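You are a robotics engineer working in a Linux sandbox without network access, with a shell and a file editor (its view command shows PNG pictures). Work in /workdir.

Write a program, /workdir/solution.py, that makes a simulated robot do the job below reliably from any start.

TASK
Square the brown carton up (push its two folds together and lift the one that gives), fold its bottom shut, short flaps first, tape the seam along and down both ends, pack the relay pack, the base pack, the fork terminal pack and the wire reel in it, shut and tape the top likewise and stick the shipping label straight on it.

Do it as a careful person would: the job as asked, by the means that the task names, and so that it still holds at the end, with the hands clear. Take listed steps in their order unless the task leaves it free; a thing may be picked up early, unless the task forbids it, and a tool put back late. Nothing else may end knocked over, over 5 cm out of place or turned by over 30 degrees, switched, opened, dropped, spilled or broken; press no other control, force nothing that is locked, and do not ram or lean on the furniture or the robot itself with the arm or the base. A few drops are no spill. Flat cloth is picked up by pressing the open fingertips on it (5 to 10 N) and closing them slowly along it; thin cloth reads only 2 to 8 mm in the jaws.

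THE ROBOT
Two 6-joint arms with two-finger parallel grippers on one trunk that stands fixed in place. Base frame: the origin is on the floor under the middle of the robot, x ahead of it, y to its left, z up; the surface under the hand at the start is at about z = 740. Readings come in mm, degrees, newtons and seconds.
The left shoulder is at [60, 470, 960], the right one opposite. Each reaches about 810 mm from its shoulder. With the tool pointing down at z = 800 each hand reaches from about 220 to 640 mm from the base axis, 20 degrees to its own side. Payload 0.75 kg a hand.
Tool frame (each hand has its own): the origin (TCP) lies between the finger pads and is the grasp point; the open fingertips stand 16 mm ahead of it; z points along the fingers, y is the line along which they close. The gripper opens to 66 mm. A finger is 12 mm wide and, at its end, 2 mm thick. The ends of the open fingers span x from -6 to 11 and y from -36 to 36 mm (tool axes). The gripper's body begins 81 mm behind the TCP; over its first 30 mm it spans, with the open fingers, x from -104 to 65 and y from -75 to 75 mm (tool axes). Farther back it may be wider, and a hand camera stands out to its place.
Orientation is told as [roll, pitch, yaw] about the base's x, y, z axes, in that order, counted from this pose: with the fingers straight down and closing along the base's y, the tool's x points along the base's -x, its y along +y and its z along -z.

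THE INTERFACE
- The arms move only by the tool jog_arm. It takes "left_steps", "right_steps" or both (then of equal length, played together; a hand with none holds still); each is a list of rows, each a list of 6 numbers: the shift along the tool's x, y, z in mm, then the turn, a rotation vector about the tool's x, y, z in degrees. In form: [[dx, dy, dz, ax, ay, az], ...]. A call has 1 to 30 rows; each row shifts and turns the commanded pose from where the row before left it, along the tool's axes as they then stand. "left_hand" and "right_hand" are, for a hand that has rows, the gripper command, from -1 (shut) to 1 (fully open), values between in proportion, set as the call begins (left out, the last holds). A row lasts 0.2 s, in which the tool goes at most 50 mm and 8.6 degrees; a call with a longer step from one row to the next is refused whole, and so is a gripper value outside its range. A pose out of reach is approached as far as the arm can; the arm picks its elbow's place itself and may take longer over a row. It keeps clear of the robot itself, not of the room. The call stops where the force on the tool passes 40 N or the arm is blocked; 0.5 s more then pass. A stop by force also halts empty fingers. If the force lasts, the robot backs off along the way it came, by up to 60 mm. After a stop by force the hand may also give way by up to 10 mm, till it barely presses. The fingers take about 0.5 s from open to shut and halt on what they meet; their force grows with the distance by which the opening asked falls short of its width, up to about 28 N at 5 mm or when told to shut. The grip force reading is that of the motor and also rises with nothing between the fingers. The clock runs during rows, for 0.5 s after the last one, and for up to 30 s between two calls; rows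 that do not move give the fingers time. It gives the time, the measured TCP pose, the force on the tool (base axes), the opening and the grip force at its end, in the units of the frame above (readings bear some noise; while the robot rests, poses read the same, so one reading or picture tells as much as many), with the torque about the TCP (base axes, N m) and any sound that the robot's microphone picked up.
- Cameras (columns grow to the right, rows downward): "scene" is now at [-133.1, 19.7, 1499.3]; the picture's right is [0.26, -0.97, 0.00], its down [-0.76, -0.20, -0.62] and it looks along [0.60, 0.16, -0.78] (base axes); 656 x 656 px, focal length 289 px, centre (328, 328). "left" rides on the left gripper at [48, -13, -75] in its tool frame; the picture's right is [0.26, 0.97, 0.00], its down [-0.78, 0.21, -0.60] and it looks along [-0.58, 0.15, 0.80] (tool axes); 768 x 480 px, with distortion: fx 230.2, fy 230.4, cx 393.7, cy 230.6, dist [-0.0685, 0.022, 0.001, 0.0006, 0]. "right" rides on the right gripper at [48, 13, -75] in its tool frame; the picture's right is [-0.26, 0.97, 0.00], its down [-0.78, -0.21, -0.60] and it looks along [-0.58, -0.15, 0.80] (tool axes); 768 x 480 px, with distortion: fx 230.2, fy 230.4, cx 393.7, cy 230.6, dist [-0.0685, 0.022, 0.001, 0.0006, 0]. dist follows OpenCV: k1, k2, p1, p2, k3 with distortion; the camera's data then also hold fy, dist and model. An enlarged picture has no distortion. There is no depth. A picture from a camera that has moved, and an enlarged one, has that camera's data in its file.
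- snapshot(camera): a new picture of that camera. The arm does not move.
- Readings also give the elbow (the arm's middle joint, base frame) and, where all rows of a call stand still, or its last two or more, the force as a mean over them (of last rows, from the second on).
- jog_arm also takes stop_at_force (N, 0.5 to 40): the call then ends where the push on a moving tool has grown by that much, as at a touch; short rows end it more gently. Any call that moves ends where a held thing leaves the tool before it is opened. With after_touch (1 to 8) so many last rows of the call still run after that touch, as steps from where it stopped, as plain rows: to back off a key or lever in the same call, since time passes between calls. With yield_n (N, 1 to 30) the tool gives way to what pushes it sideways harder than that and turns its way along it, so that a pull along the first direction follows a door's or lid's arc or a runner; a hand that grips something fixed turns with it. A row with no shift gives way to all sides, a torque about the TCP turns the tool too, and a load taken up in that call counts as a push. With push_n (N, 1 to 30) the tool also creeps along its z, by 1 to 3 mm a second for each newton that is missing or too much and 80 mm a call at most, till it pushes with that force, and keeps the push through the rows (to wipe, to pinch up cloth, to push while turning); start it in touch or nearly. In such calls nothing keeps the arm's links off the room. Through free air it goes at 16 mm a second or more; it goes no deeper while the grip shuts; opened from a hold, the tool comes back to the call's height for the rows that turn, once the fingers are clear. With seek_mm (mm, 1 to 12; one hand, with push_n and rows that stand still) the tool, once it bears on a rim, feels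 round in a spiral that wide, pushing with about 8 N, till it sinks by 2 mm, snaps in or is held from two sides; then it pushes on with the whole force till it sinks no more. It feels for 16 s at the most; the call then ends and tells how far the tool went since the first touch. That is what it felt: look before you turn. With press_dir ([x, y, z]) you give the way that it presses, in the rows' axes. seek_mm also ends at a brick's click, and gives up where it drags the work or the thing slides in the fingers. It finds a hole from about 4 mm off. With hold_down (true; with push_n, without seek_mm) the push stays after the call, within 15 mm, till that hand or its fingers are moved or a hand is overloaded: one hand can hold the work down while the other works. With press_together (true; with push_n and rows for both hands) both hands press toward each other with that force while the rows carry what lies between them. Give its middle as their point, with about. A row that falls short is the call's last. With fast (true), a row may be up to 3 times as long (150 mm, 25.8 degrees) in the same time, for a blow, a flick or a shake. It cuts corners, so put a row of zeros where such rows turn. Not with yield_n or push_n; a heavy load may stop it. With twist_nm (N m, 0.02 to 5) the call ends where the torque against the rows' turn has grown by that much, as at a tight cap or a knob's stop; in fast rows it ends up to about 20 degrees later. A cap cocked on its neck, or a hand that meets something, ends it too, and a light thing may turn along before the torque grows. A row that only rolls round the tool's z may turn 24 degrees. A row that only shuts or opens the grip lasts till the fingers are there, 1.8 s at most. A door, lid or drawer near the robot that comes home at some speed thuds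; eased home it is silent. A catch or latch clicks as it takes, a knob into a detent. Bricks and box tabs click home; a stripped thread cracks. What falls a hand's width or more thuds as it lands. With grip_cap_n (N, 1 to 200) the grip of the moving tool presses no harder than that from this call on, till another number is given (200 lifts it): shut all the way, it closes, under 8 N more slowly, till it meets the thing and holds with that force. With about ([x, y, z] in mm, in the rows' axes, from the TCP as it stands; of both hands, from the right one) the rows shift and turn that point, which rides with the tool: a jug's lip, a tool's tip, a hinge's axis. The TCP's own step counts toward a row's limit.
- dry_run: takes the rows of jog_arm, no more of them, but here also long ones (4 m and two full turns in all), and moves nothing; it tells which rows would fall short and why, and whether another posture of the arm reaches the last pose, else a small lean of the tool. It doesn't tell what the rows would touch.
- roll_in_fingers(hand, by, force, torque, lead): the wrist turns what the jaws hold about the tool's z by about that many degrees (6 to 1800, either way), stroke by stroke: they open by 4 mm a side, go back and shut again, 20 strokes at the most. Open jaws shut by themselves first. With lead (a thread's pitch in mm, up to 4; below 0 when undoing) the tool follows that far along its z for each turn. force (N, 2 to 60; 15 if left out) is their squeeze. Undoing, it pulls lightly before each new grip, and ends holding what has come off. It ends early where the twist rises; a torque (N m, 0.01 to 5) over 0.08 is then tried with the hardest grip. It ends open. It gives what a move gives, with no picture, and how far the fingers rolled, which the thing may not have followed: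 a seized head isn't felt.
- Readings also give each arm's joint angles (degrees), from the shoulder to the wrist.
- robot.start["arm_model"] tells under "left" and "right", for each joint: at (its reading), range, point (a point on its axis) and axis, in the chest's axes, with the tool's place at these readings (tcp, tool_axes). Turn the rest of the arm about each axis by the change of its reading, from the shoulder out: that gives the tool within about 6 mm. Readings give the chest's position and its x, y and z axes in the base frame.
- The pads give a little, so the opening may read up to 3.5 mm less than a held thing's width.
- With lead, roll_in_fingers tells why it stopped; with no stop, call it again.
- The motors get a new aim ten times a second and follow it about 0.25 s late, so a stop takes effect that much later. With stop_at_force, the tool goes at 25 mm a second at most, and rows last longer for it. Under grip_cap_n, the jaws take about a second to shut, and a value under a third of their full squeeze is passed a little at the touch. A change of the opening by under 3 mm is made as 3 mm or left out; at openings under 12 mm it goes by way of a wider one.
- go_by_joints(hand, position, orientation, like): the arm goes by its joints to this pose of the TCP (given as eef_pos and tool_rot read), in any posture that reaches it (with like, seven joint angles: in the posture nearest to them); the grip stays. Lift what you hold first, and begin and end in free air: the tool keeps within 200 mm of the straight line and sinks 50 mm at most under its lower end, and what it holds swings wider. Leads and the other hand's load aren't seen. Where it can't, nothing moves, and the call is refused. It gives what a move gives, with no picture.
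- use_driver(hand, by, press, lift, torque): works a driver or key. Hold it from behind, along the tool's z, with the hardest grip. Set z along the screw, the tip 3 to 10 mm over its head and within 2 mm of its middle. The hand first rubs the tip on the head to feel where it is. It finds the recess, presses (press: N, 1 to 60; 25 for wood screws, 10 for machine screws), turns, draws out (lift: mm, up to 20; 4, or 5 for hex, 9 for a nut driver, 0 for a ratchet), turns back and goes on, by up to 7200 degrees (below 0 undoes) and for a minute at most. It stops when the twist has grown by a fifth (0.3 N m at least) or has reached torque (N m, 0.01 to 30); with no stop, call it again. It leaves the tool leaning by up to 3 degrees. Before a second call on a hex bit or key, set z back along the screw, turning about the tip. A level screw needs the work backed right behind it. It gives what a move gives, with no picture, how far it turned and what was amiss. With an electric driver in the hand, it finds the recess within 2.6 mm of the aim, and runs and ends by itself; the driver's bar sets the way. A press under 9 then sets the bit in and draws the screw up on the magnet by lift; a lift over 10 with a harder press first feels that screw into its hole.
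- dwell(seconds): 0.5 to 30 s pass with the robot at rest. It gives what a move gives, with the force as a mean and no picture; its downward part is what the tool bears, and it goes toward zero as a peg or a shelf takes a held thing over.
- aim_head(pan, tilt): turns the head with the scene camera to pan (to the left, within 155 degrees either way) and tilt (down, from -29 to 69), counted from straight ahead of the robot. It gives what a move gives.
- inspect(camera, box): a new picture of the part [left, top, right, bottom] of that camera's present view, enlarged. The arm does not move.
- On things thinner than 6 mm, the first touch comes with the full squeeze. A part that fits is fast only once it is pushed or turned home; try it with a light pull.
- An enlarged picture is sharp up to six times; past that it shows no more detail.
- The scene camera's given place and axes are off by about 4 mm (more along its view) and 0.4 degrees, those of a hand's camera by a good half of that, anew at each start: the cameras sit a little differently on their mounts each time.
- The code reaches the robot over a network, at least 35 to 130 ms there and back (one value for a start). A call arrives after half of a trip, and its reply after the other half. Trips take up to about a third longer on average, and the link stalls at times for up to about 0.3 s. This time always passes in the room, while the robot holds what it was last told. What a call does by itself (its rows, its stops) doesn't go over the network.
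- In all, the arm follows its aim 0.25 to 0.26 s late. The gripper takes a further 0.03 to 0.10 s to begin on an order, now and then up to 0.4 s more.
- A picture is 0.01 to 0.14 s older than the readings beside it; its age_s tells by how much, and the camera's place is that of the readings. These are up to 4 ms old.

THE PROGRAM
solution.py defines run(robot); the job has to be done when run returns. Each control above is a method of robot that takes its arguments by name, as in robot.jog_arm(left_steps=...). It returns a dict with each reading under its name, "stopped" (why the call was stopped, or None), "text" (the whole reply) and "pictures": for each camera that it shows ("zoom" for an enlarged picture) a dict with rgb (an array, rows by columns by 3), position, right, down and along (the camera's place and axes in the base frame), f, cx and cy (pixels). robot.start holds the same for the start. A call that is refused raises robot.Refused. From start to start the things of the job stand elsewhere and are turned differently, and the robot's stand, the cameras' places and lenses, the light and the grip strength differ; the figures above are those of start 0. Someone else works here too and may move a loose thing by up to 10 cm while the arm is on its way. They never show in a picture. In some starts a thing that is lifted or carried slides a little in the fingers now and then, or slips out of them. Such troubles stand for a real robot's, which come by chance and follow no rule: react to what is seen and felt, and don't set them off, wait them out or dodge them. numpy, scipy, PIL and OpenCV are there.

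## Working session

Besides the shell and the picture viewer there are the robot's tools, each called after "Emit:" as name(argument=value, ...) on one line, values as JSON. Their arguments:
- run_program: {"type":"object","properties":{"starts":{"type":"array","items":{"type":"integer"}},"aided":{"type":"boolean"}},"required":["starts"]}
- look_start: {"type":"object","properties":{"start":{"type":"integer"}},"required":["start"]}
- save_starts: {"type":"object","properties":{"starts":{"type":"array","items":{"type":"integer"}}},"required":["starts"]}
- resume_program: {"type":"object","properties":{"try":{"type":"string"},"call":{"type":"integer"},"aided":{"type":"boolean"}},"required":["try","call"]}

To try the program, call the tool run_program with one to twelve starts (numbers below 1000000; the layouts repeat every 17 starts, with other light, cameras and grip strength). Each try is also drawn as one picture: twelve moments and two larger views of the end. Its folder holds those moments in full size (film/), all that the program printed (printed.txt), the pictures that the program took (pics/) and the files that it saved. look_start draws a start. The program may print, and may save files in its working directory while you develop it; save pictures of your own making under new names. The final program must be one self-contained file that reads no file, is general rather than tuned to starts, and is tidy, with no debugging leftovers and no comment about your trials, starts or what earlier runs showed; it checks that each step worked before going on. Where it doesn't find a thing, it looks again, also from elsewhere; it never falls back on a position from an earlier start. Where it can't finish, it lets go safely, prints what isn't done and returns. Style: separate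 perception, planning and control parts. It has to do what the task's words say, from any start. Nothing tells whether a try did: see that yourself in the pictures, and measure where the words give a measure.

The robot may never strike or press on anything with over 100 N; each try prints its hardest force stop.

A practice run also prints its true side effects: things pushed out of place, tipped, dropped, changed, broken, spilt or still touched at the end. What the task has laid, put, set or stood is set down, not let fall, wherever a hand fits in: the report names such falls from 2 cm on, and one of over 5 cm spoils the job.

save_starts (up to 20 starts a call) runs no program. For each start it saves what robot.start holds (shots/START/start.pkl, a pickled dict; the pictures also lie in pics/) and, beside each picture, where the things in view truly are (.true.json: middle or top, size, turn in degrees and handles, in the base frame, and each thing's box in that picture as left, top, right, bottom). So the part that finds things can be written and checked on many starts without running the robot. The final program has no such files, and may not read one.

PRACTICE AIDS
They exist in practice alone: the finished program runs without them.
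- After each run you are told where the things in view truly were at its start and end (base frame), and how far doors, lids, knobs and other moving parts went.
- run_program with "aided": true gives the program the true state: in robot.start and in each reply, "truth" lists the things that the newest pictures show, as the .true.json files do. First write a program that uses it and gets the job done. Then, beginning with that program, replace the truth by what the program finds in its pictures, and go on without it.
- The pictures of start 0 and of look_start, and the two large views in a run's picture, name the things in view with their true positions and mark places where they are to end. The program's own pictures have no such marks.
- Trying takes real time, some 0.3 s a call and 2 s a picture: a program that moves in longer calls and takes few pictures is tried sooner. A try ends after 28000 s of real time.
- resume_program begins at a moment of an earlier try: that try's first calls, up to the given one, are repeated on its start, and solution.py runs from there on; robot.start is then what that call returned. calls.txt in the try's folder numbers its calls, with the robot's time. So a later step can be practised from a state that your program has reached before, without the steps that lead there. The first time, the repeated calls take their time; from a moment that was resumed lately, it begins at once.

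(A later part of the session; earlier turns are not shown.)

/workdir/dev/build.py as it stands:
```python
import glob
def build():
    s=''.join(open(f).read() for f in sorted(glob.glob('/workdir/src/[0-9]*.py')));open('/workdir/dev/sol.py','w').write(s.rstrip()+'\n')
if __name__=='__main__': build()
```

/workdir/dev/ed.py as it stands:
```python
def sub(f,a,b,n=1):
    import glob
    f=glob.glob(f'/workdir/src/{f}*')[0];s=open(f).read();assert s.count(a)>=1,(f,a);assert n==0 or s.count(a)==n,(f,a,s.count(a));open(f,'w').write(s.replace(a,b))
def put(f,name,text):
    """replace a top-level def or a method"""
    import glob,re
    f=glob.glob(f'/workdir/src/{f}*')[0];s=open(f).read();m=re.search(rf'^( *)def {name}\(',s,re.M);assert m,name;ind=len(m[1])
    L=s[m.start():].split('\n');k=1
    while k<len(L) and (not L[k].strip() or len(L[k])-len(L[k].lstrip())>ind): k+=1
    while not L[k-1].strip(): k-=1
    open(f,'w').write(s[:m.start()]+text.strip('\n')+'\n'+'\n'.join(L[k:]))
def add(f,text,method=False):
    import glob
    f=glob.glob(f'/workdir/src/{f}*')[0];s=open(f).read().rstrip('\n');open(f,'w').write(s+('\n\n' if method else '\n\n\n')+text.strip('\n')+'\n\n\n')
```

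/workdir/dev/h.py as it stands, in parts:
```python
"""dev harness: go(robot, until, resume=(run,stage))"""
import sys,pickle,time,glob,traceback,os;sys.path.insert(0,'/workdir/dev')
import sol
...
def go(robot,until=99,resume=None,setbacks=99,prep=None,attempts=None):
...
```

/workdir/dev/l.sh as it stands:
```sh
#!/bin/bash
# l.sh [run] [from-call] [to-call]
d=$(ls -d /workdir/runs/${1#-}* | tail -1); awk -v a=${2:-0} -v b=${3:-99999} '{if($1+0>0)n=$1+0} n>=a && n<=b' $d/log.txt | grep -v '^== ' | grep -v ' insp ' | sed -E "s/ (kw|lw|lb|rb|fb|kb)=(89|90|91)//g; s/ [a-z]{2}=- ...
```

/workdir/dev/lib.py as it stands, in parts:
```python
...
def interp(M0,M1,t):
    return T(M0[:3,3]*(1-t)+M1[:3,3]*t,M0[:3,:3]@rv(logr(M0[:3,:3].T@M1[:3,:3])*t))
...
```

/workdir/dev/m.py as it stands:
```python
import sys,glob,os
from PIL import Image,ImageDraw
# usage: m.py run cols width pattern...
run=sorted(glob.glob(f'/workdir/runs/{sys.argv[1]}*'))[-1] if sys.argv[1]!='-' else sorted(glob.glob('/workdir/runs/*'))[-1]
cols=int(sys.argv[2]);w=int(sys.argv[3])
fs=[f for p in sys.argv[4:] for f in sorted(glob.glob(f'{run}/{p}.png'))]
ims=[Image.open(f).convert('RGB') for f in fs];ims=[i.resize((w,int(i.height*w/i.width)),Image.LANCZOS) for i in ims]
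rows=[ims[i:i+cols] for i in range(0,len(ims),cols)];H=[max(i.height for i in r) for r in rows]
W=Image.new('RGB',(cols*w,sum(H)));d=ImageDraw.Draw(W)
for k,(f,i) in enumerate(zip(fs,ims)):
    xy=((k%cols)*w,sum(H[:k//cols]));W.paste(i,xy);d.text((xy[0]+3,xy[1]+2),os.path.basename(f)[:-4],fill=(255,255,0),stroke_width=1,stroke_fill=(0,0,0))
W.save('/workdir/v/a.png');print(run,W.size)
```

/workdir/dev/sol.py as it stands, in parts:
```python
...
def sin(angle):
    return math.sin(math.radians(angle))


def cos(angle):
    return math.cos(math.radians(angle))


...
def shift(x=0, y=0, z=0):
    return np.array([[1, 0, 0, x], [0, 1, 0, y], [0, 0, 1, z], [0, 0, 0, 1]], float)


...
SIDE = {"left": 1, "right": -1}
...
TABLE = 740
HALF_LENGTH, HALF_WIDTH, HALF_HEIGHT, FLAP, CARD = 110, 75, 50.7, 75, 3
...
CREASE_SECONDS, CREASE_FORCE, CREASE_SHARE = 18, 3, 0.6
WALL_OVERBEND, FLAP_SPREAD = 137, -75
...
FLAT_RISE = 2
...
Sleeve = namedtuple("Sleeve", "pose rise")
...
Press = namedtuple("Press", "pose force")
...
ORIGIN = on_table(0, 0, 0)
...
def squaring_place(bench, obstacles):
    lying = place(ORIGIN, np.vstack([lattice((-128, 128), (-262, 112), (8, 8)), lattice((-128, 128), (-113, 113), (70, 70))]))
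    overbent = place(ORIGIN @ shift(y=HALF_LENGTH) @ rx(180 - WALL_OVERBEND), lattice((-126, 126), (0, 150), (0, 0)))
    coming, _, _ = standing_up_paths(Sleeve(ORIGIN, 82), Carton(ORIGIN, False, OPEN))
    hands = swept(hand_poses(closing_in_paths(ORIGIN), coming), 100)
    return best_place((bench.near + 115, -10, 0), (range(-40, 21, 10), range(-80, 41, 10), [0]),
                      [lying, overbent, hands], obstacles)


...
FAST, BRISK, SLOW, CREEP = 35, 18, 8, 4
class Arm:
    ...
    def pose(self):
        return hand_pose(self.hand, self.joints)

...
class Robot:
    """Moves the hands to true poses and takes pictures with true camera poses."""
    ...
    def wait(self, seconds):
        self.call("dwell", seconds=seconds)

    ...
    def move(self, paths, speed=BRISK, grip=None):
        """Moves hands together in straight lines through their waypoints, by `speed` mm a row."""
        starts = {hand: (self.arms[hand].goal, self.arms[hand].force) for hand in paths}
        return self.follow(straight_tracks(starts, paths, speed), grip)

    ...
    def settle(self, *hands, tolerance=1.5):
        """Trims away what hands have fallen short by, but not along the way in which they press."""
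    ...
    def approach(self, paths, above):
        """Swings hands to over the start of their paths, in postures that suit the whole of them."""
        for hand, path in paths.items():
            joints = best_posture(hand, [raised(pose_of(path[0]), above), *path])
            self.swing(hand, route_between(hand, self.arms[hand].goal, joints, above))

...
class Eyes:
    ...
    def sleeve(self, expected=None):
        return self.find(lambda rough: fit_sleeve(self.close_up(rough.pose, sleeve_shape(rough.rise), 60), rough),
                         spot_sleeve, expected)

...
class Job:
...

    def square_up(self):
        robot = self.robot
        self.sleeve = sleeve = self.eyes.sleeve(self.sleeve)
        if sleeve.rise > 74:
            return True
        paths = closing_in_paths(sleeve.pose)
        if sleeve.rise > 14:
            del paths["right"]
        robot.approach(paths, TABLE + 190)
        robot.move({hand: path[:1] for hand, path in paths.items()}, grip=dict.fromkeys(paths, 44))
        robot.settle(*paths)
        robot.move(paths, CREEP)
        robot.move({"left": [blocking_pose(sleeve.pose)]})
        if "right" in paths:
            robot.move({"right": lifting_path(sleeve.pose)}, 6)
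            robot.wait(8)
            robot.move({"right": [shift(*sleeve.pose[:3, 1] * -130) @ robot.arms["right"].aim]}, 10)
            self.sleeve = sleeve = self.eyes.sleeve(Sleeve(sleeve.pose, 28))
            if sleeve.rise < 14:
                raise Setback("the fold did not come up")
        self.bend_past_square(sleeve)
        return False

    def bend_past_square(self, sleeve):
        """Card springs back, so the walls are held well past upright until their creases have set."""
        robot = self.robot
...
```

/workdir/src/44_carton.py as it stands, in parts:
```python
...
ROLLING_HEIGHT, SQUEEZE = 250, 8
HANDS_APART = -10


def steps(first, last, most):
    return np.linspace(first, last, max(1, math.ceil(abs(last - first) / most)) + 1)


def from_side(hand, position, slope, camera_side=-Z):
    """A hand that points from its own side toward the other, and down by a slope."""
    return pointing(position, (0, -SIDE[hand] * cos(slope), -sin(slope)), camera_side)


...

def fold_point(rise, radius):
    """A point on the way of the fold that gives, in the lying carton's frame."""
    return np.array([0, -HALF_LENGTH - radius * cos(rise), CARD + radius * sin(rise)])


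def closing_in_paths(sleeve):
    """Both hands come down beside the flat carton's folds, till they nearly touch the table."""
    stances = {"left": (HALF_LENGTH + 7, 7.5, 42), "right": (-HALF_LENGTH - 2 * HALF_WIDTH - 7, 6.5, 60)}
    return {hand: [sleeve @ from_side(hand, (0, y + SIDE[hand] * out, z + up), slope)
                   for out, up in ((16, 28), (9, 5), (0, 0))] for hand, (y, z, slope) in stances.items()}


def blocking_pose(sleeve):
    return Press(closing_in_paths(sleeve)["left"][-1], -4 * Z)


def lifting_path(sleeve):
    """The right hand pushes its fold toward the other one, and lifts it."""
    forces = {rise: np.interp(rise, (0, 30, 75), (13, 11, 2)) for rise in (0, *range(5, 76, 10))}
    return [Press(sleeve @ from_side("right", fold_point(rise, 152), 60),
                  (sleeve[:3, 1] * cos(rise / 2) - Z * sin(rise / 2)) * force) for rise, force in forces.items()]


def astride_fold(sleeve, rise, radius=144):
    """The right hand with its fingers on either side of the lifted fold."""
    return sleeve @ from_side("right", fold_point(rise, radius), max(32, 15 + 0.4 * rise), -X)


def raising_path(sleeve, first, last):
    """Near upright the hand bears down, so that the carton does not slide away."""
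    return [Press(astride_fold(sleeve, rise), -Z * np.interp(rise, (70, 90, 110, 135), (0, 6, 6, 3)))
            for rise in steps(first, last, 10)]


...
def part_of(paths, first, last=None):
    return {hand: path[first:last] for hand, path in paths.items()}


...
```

```bash
cd /workdir; python3 dev/m.py 088_start10 3 500 'v/0268' 'v/0484' 'v/0516'
```

```text
/workdir/runs/088_start10 (1500, 500)
```

View /workdir/v/a.png

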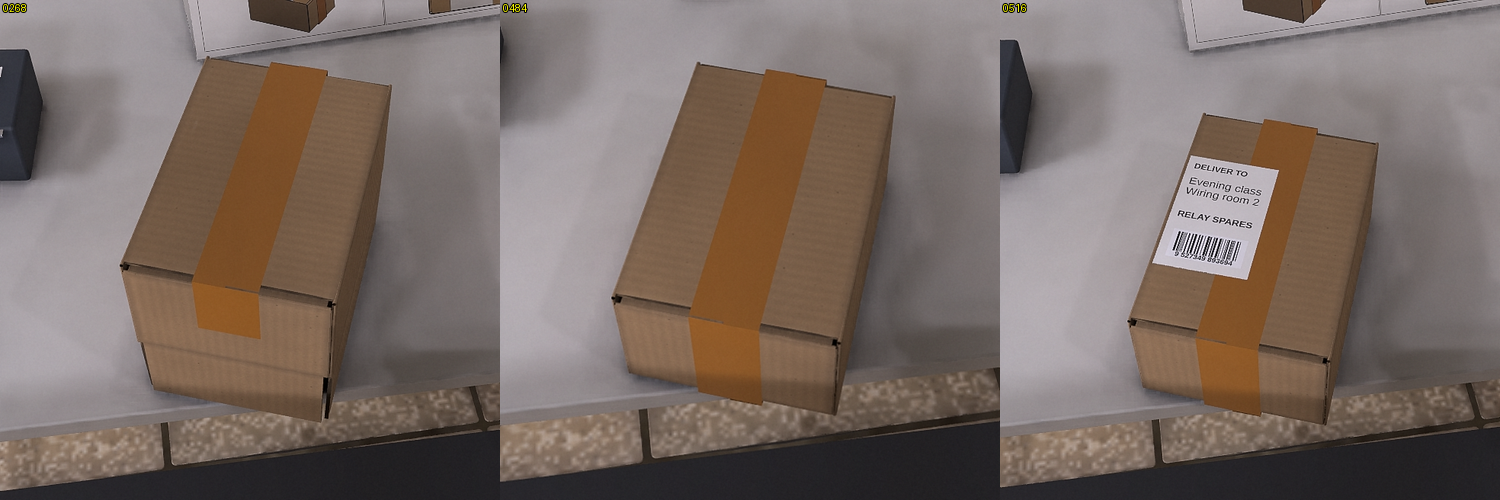

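```bash
cd /workdir; dev/l.sh 088_start8 155 187; python3 dev/m.py 088_start8 2 750 'v/0179' 'v/0199'
```

```text
   fit reel [315.8 236.9   0.1] 1.00 1.00
   fit lying carton [ 484.2 -283.2   28.9    1.8] 1.00 1.00
158 t274 jog_ draw_carton_in:1858  r[ 520 -350   35] o66 C[ 481 -288  742] y-61 t0
159 t281 jog_ draw_carton_in:1859  r[ 410 -214   12] o66 C[ 407 -168  742] y-75 t0
160 t285 jog_ draw_carton_in:1859  r[ 380 -134   33] o66 C[384 -91 742] y-78 t0
161 t288 jog_ draw_carton_in:1860  r[ 382 -134  152] o66 C[384 -91 742] y-78 t0
   fit lying carton [386.8 -86.6  12.3   1.9] 0.70 0.96
164 t291 jog_ draw_carton_in:1858  r[ 403 -160   35] o66 C[384 -91 742] y-78 t0
165 t296 jog_ draw_carton_in:1859  r[ 380 -135   32] o66 C[369 -58 742] y-83 t0
166 t299 jog_ draw_carton_in:1860  r[ 381 -136  151] o66 C[369 -58 742] y-83 t0
   fit lying carton [371.3 -54.3   7.3   2. ] 0.75 0.93
   fit lying carton [371.3 -54.4   7.3   2. ] 0.75 0.94
171 t306 jog_ square_up:1873  l[354  79  37] o44 r[ 408 -335   35] o44 C[369 -58 742] y-83 t0
172 t307 jog_ square_up:1874  l[355  77  35] o44 C[369 -58 742] y-83 t0
173 t311 jog_ square_up:1875  l[358  62   6] o44 r[ 405 -321    5] o44 C[369 -58 742] y-83 t0
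174 t312 jog_ square_up:1876  l[358  63   5] o44 C[369 -58 742] y-83 t0
175 t319 jog_ square_up:1878  r[ 387 -247  116] o44 C[366 -49 742] y-82 t0
176 t323 jog_ square_up:1878  r[ 387 -200  147] o44 C[366 -49 742] y-82 t0
177 t331 dwel square_up:1879  C[366 -49 742] y-82 t0
178 t335 jog_ square_up:1880  r[ 407 -331  150] o44 C[366 -50 742] y-82 t0
   fit lying carton [368.2 -45.2   7.7   2.2] 0.73 0.92
SETBACK the fold did not come up
180 t337 jog_ back_off:1771  l[358  63   5] o64 C[366 -50 742] y-83 t0
181 t342 jog_ back_off:1771  l[353  80 288] o64 C[366 -50 742] y-83 t0
184 t347 jog_ back_off:1771  r[ 408 -331  150] o64 C[366 -50 742] y-83 t0
185 t350 jog_ back_off:1771  r[ 410 -345  284] o64 C[366 -50 742] y-83 t0
/workdir/runs/088_start8 (1500, 750)
```

View /workdir/v/a.png

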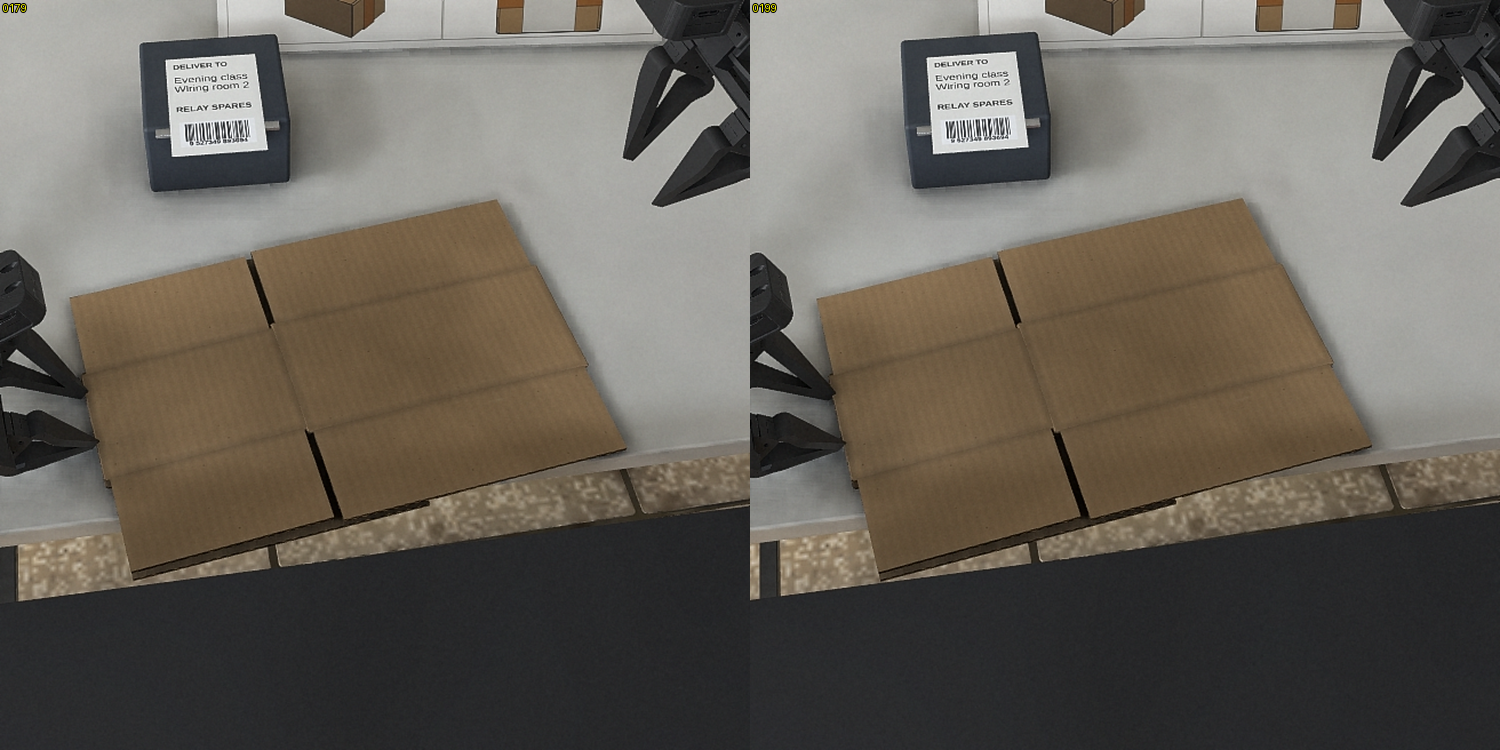

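```bash
cd /workdir; dev/l.sh 088_start10 125 162 | cut -c1-130; dev/l.sh 088_start0 199 216 | cut -c1-130; grep -l "kw=" runs/0[0-7]*/printed.txt | head; ls runs | head -40 | tr '\n' ' '
```

```text
   fit reel [488.6 348.9  -0.2] 1.00 1.00
   fit lying carton [470.6 -19.8  -6.5   1.7] 0.96 1.00
128 t209 jog_ draw_carton_in:1858  r[462 -94  36] o66 C[475 -16 742] y-96 t0
129 t215 jog_ draw_carton_in:1859  r[361 -85  33] o66 C[392 -13 742] y-102 t0
130 t218 jog_ draw_carton_in:1860  r[362 -84 152] o66 C[392 -13 742] y-102 t0
   fit lying carton [387.7 -15.8 -12.4   1.8] 0.72 0.94
133 t221 jog_ draw_carton_in:1858  r[371 -89  33] o66 C[392 -13 742] y-102 t0
134 t226 jog_ draw_carton_in:1859  r[363 -82  35] o66 C[381  -7 742] y-97 t0
135 t228 jog_ draw_carton_in:1860  r[363 -85 151] o66 C[381  -7 742] y-97 t0
   fit lying carton [376.7  -9.8  -7.3   1.9] 0.72 0.94
   fit lying carton [376.9  -9.8  -7.3   1.8] 0.71 0.93
140 t236 jog_ square_up:1873  l[392 124  34] o44 r[ 340 -291   35] o44 C[381  -7 742] y-97 t0
141 t237 jog_ square_up:1874  l[394 123  35] o44 C[381  -7 742] y-97 t0
142 t240 jog_ square_up:1875  l[392 107   7] o44 r[ 343 -275    6] o44 C[381  -7 742] y-97 t0
143 t242 jog_ square_up:1876  l[394 107   7] o44 C[381  -7 742] y-97 t0
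144 t248 jog_ square_up:1878  r[ 348 -213  117] o44 C[387   9 748] y-97 t3 kw=40 lw=40
145 t252 jog_ square_up:1878  r[ 357 -159  150] o44 C[386   4 744] y-97 t1 kw=70 lw=70
146 t261 dwel square_up:1879  C[386   3 744] y-97 t1 kw=70 lw=70
147 t265 jog_ square_up:1880  r[ 340 -287  150] o44 C[386   2 742] y-97 t0 kw=26 lw=26
   fit lying carton [381.7  -0.9  -7.3  26.2] 0.85 0.98
149 t267 jog_ bend_past_square:1892  r[ 340 -287  175] o44 C[386   2 742] y-97 t0 kw=26 lw=26
153 t273 jog_ bend_past_square:1894  r[ 346 -277   89] o26 C[386   2 742] y-97 t0 kw=26 lw=26
154 t280 jog_ bend_past_square:1895  r[ 369 -134  143] o31 C[389   2 742] y-96 t0 kw=76 lw=76
155 t282 jog_ bend_past_square:1895  r[373 -97 150] o27 C[389   2 742] y-96 t0 kw=92 lw=92
156 t286 jog_ bend_past_square:1896  l[393 214 167] o44 C[389   2 742] y-96 t0 kw=92 lw=92 stopped in row 14 (right hand): the hel
157 t288 jog_ bend_past_square:1896  l[394 244 203] o44 C[389   2 742] y-96 t0 kw=92 lw=92
158 t292 jog_ bend_past_square:1897  r[384  -4 112] o24 C[389   2 742] y-96 t0 kw=135 lw=135
159 t310 dwel bend_past_square:1898  C[389   2 742] y-96 t0 kw=135 lw=135
160 t317 jog_ bend_past_square:1899  r[ 355 -219  212] o24 C[391  13 742] y-96 t0 kw=92 lw=92
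161 t318 jog_ bend_past_square:1899  r[ 354 -227  217] o24 C[391  13 742] y-96 t0 kw=92 lw=92
   fit lying carton [386.5   9.4  -6.5  92.2] 0.75 0.97
   fit reel [268.8 318.    0.7] 1.00 1.00
   fit lying carton [363.7 -88.7  22.    2.2] 0.86 1.00
202 t324 jog_ draw_carton_in:1858  r[ 391 -160   35] o66 C[361 -85 742] y-67 t0
203 t330 jog_ draw_carton_in:1859  r[336 -83  32] o66 C[325  -3 742] y-84 t0
204 t333 jog_ draw_carton_in:1860  r[335 -84 152] o66 C[325  -3 742] y-84 t0
   fit lying carton [328.9  -6.6   5.7   1.9] 0.69 0.99
   fit lying carton [329.   -6.6   5.7   1.8] 0.69 0.99
209 t340 jog_ square_up:1873  l[316 127  36] o44 r[ 356 -288   34] o44 C[325  -3 742] y-84 t0
210 t344 jog_ square_up:1875  l[316 111   6] o44 r[ 356 -274    6] o44 C[325  -3 742] y-84 t0
211 t345 jog_ square_up:1876  l[316 112   5] o44 C[325  -3 742] y-84 t0
212 t352 jog_ square_up:1878  r[ 341 -203  117] o44 C[322   7 742] y-83 t0
213 t356 jog_ square_up:1878  r[ 341 -155  148] o44 C[322   7 742] y-83 t0
214 t364 dwel square_up:1879  C[322   7 742] y-83 t0
215 t368 jog_ square_up:1880  r[ 355 -283  150] o44 C[322   7 742] y-83 t0
   fit lying carton [325.7   3.    6.2   2.1] 0.67 1.00
SETBACK the fold did not come up
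runs/004_start15/printed.txt
runs/005_start15/printed.txt
runs/006_start10/printed.txt
runs/008_start10/printed.txt
runs/009_start10/printed.txt
runs/018_start15/printed.txt
runs/019_start10/printed.txt
runs/020_start10/printed.txt
runs/021_start10/printed.txt
runs/022_start10/printed.txt
002_start16 003_start16 004_start15 005_start15 006_start10 007_start10 007_start3 008_start10 009_start10 010_start10 011_start10 012_start3 013_start10 014_start10 015_start10 016_start10 017_start10 018_start15 019_start10 020_start10 021_start10 022_start10 023_start10 024_start10 025_start10 026_start10 027_start10 028_start10 029_start10 030_start10 031_start10 032_start10 033_start10 034_start10 035_start10 036_start10 037_start10 038_start10 039_start10 040_start10 
```

```bash
cd /workdir/dev
cp ../src/44_carton.py /tmp/44_old.py; cat > /tmp/e.py <<'EOF'
import sys;sys.path.insert(0,'/workdir/dev')
from ed import *
for n in ('fold_point','closing_in_paths','blocking_pose','lifting_path'):
    put('44',n,'#X');sub('44','#X\n\n\n','')
sub('44','HANDS_APART = -10','HANDS_APART = -10\nASTRIDE = 38')
put('44','astride_fold','''
def astride_fold(sleeve, rise):
    """The right hand with one fingertip over the fold that gives and the other under it."""
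    slope = max(57, 15 + 0.4 * rise)
    y, z = -HALF_LENGTH - 2 * HALF_WIDTH * cos(rise) - 2, 2 * HALF_WIDTH * sin(rise) + 7
    depth = min(ASTRIDE * cos(slope), z - 1)
    lower_tip = np.array([0, y + depth * cos(max(rise, slope)) / sin(max(rise, slope)), z - depth])
    return sleeve @ from_side("right", lower_tip + ASTRIDE / 2 * (Y * sin(slope) + Z * cos(slope)), slope, -X)


def closing_in_paths(sleeve):
    """Both hands come down beside the folds; the left one stands on the table as a stop."""
    stances = {"left": sleeve.pose @ from_side("left", (0, HALF_LENGTH + 3, 7), 42),
               "right": astride_fold(*sleeve)}
    paths = {hand: [shift(*side * out * sleeve.pose[:3, 1] + up * Z) @ stances[hand]
                    for out, up in ((20, 30), (13, 5), (9, 0), (3, 0))] for hand, side in SIDE.items()}
    return {hand: [*path[:2], *(Press(pose, -3 * Z) for pose in path[2:])] for hand, path in paths.items()}
''')
put('44','raising_path','''
def raising_path(sleeve, first, last, push=0):
    """The fold is pushed toward the other one as it is lifted. Later the hand bears down, lest the carton slide."""
    def force(rise):
        toward = (sleeve[:3, 1] * cos(rise / 2) - Z * sin(rise / 2)) * np.interp(rise, (0, 30, 85), (push, push - 2, 0))
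        return toward - Z * np.interp(rise, (65, 90, 110, 135), (0, 6, 6, 3))

    return [Press(astride_fold(sleeve, first), force(first) - 3 * Z),
            *(Press(astride_fold(sleeve, rise), force(rise)) for rise in steps(first, last, 10))]
''')
put('60','square_up','''
    def square_up(self):
        """Card springs back, so the walls are held well past upright until their creases have set."""
        robot = self.robot
        self.sleeve = sleeve = self.eyes.sleeve(self.sleeve)
        if sleeve.rise > 74:
            return True
        closing = closing_in_paths(sleeve)
        rising = raising_path(sleeve.pose, sleeve.rise, 96, 13 + 2 * self.attempt)
        bending = raising_path(sleeve.pose, 96, WALL_OVERBEND)[2:]
        robot.approach({**closing, "right": closing["right"] + rising + bending}, TABLE + 190)
        robot.move(part_of(closing, 0, 1), grip={"left": 50, "right": ASTRIDE})
        robot.settle(*SIDE)
        robot.move(closing, CREEP)
        robot.move({"right": rising[:1]})
        robot.move({"right": rising}, 6)
        robot.wait(8)
        robot.move({"left": [shift(0, out, up) @ robot.arms["left"].aim for out, up in ((20, 15), (25, 70), (140, 190))]})
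        robot.move({"right": bending}, 10)
        robot.wait(CREASE_SECONDS)
        easing = [astride_fold(sleeve.pose, rise) for rise in steps(WALL_OVERBEND, 80, 10)]
        robot.move({"right": [*easing, shift(0, -85, 70) @ easing[-1]]}, 10)
        self.sleeve = Sleeve(sleeve.pose, 85)
        return False
''')
put('60','bend_past_square','#X');sub('60','#X\n\n','')
sub('48','closing_in_paths(ORIGIN)','closing_in_paths(Sleeve(ORIGIN, FLAT_RISE))')
EOF
python3 /tmp/e.py; cd /workdir; python3 dev/build.py; cat >> dev/h.py <<'EOF'
def fine(rows):
    """split jog calls into short ones for closer logging"""
    def prep(job,spy):
        orig=spy.robot
        class R:
            Refused=orig.Refused
            def __getattr__(s,n): return getattr(orig,n)
        call=Robot.call
        def mycall(self,tool,**k):
            keys=[x for x in k if x.endswith('_steps')]
            if tool!='jog_arm': return call(self,tool,**k)
            for i in range(0,len(k[keys[0]]),rows):
                r=call(self,tool,**{**k,**{x:k[x][i:i+rows] for x in keys}})
                if r['stopped']:
                    import re
                    r=dict(r,stopped=re.sub(r'row (\d+)',lambda m:f'row {int(m[1])+i}',r['stopped']));break
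            return r
        Robot.call=mycall
    return prep
EOF
cat > solution.py <<'EOF'
import sys; sys.path.insert(0,'/workdir/dev'); import h
def run(robot): h.go(robot, setbacks=0, until=4, resume=('088_start8',167), attempts=2)
EOF
```

```text
(no output)
```

Emit:
resume_program(try="088_start8", call=167, aided=true)

```text
start 8: the program ran to its end; ended at 440 s after 36 calls; force stops 0; side effects: none; picture: runs/089_start8/film.png
truly, at the start (base frame, mm): brown carton middle [481.0, -288.0, 742.0], turned -61.0 degrees; relay pack middle [367.0, -64.0, 759.0], turned -46.0 degrees; brown carton inside top [442.0, -309.0, 818.0], turned -61.0 degrees; base pack middle [334.0, 59.0, 757.0], turned 152.0 degrees; fork terminal pack middle [491.0, -82.0, 755.0], turned -110.0 degrees; wire reel middle [426.0, 81.0, 758.0], turned -173.0 degrees; shipping label middle [606.0, -61.0, 815.0], turned -92.0 degrees; brown carton left bottom flap middle [390.0, -298.0, 748.0], turned to 0.0 degrees (shut 90.0, open 0.0); brown carton front bottom flap middle [403.0, -331.0, 742.0], turned to 0.0 degrees (shut 90.0, open 0.0); brown carton left wall middle [464.0, -257.0, 748.0], turned to 2.0 degrees (shut 90.0, open 0.0); brown carton back bottom flap middle [475.0, -462.0, 751.0], turned to 0.0 degrees (shut 90.0, open 0.0); brown carton left top flap middle [539.0, -216.0, 748.0], turned to 0.0 degrees (shut 90.0, open 0.0); brown carton back wall middle [553.0, -419.0, 751.0], turned to 178.0 degrees (shut 90.0, open 0.0); brown carton front top flap middle [559.0, -245.0, 742.0], turned to 0.0 degrees (shut 90.0, open 0.0); brown carton back top flap middle [631.0, -377.0, 751.0], turned to -0.0 degrees (shut 90.0, open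 0.0); label feeder middle [632.0, -62.0, 777.0], turned -92.0 degrees
truly, at the end (base frame, mm): brown carton middle [349.0, 71.0, 742.0], turned -86.0 degrees; relay pack middle [500.0, 242.0, 759.0], turned -94.0 degrees; brown carton inside top [305.0, 68.0, 818.0], turned -86.0 degrees; base pack middle [396.0, 237.0, 757.0], turned 94.0 degrees; fork terminal pack middle [594.0, 234.0, 755.0], turned 90.0 degrees; wire reel middle [316.0, 229.0, 758.0], turned -173.0 degrees; shipping label middle [606.0, -61.0, 815.0], turned -92.0 degrees; brown carton right wall middle [364.0, -114.0, 744.0], turned to 2.0 degrees (shut 90.0, open 0.0); brown carton back wall middle [361.0, -78.0, 751.0], turned to 178.0 degrees (shut 90.0, open 0.0); brown carton right bottom flap middle [279.0, -120.0, 744.0], turned to -0.1 degrees (shut 90.0, open 0.0); brown carton back top flap middle [449.0, -72.0, 751.0], turned to 0.3 degrees (shut 90.0, open 0.0); brown carton back bottom flap middle [272.0, -85.0, 751.0], turned to 0.4 degrees (shut 90.0, open 0.0); brown carton left wall middle [347.0, 106.0, 748.0], turned to 2.0 degrees (shut 90.0, open 0.0); brown carton left top flap middle [431.0, 113.0, 748.0], turned to 0.2 degrees (shut 90.0, open 0.0); brown carton left bottom flap middle [262.0, 100.0, 748.0], turned to 0.2 degrees (shut 90.0, open 0.0); brown carton front top flap middle [438.0, 78.0, 742.0], turned to 0.2 degrees (shut 90.0, open 0.0)
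truly, parts that move: brown carton left bottom flap turns from 90 (shut) to 0 (open) degrees: 0 at the start, 0 to 0.2 on the way, 0.2 at the end; brown carton front bottom flap turns from 90 (shut) to 0 (open) degrees: 0 at the start, 0 to 0.2 on the way, 0.2 at the end; brown carton left wall turns from 90 (shut) to 0 (open) degrees: 2 at the start, 2 to 2 on the way, 2 at the end; brown carton back bottom flap turns from 90 (shut) to 0 (open) degrees: 0 at the start, 0 to 0.4 on the way, 0.4 at the end; brown carton left top flap turns from 90 (shut) to 0 (open) degrees: 0 at the start, 0 to 0.4 on the way, 0.2 at the end; brown carton back wall turns from 90 (shut) to 0 (open) degrees: 178 at the start, 178 to 178 on the way, 178 at the end; brown carton front top flap turns from 90 (shut) to 0 (open) degrees: 0 at the start, 0 to 0.2 on the way, 0.2 at the end; brown carton back top flap turns from 90 (shut) to 0 (open) degrees: -0 at the start, -0 to 0.3 on the way, 0.3 at the end
GAVE UP squaring the carton up it did not come out right
3:167,183, end 203 109s
```

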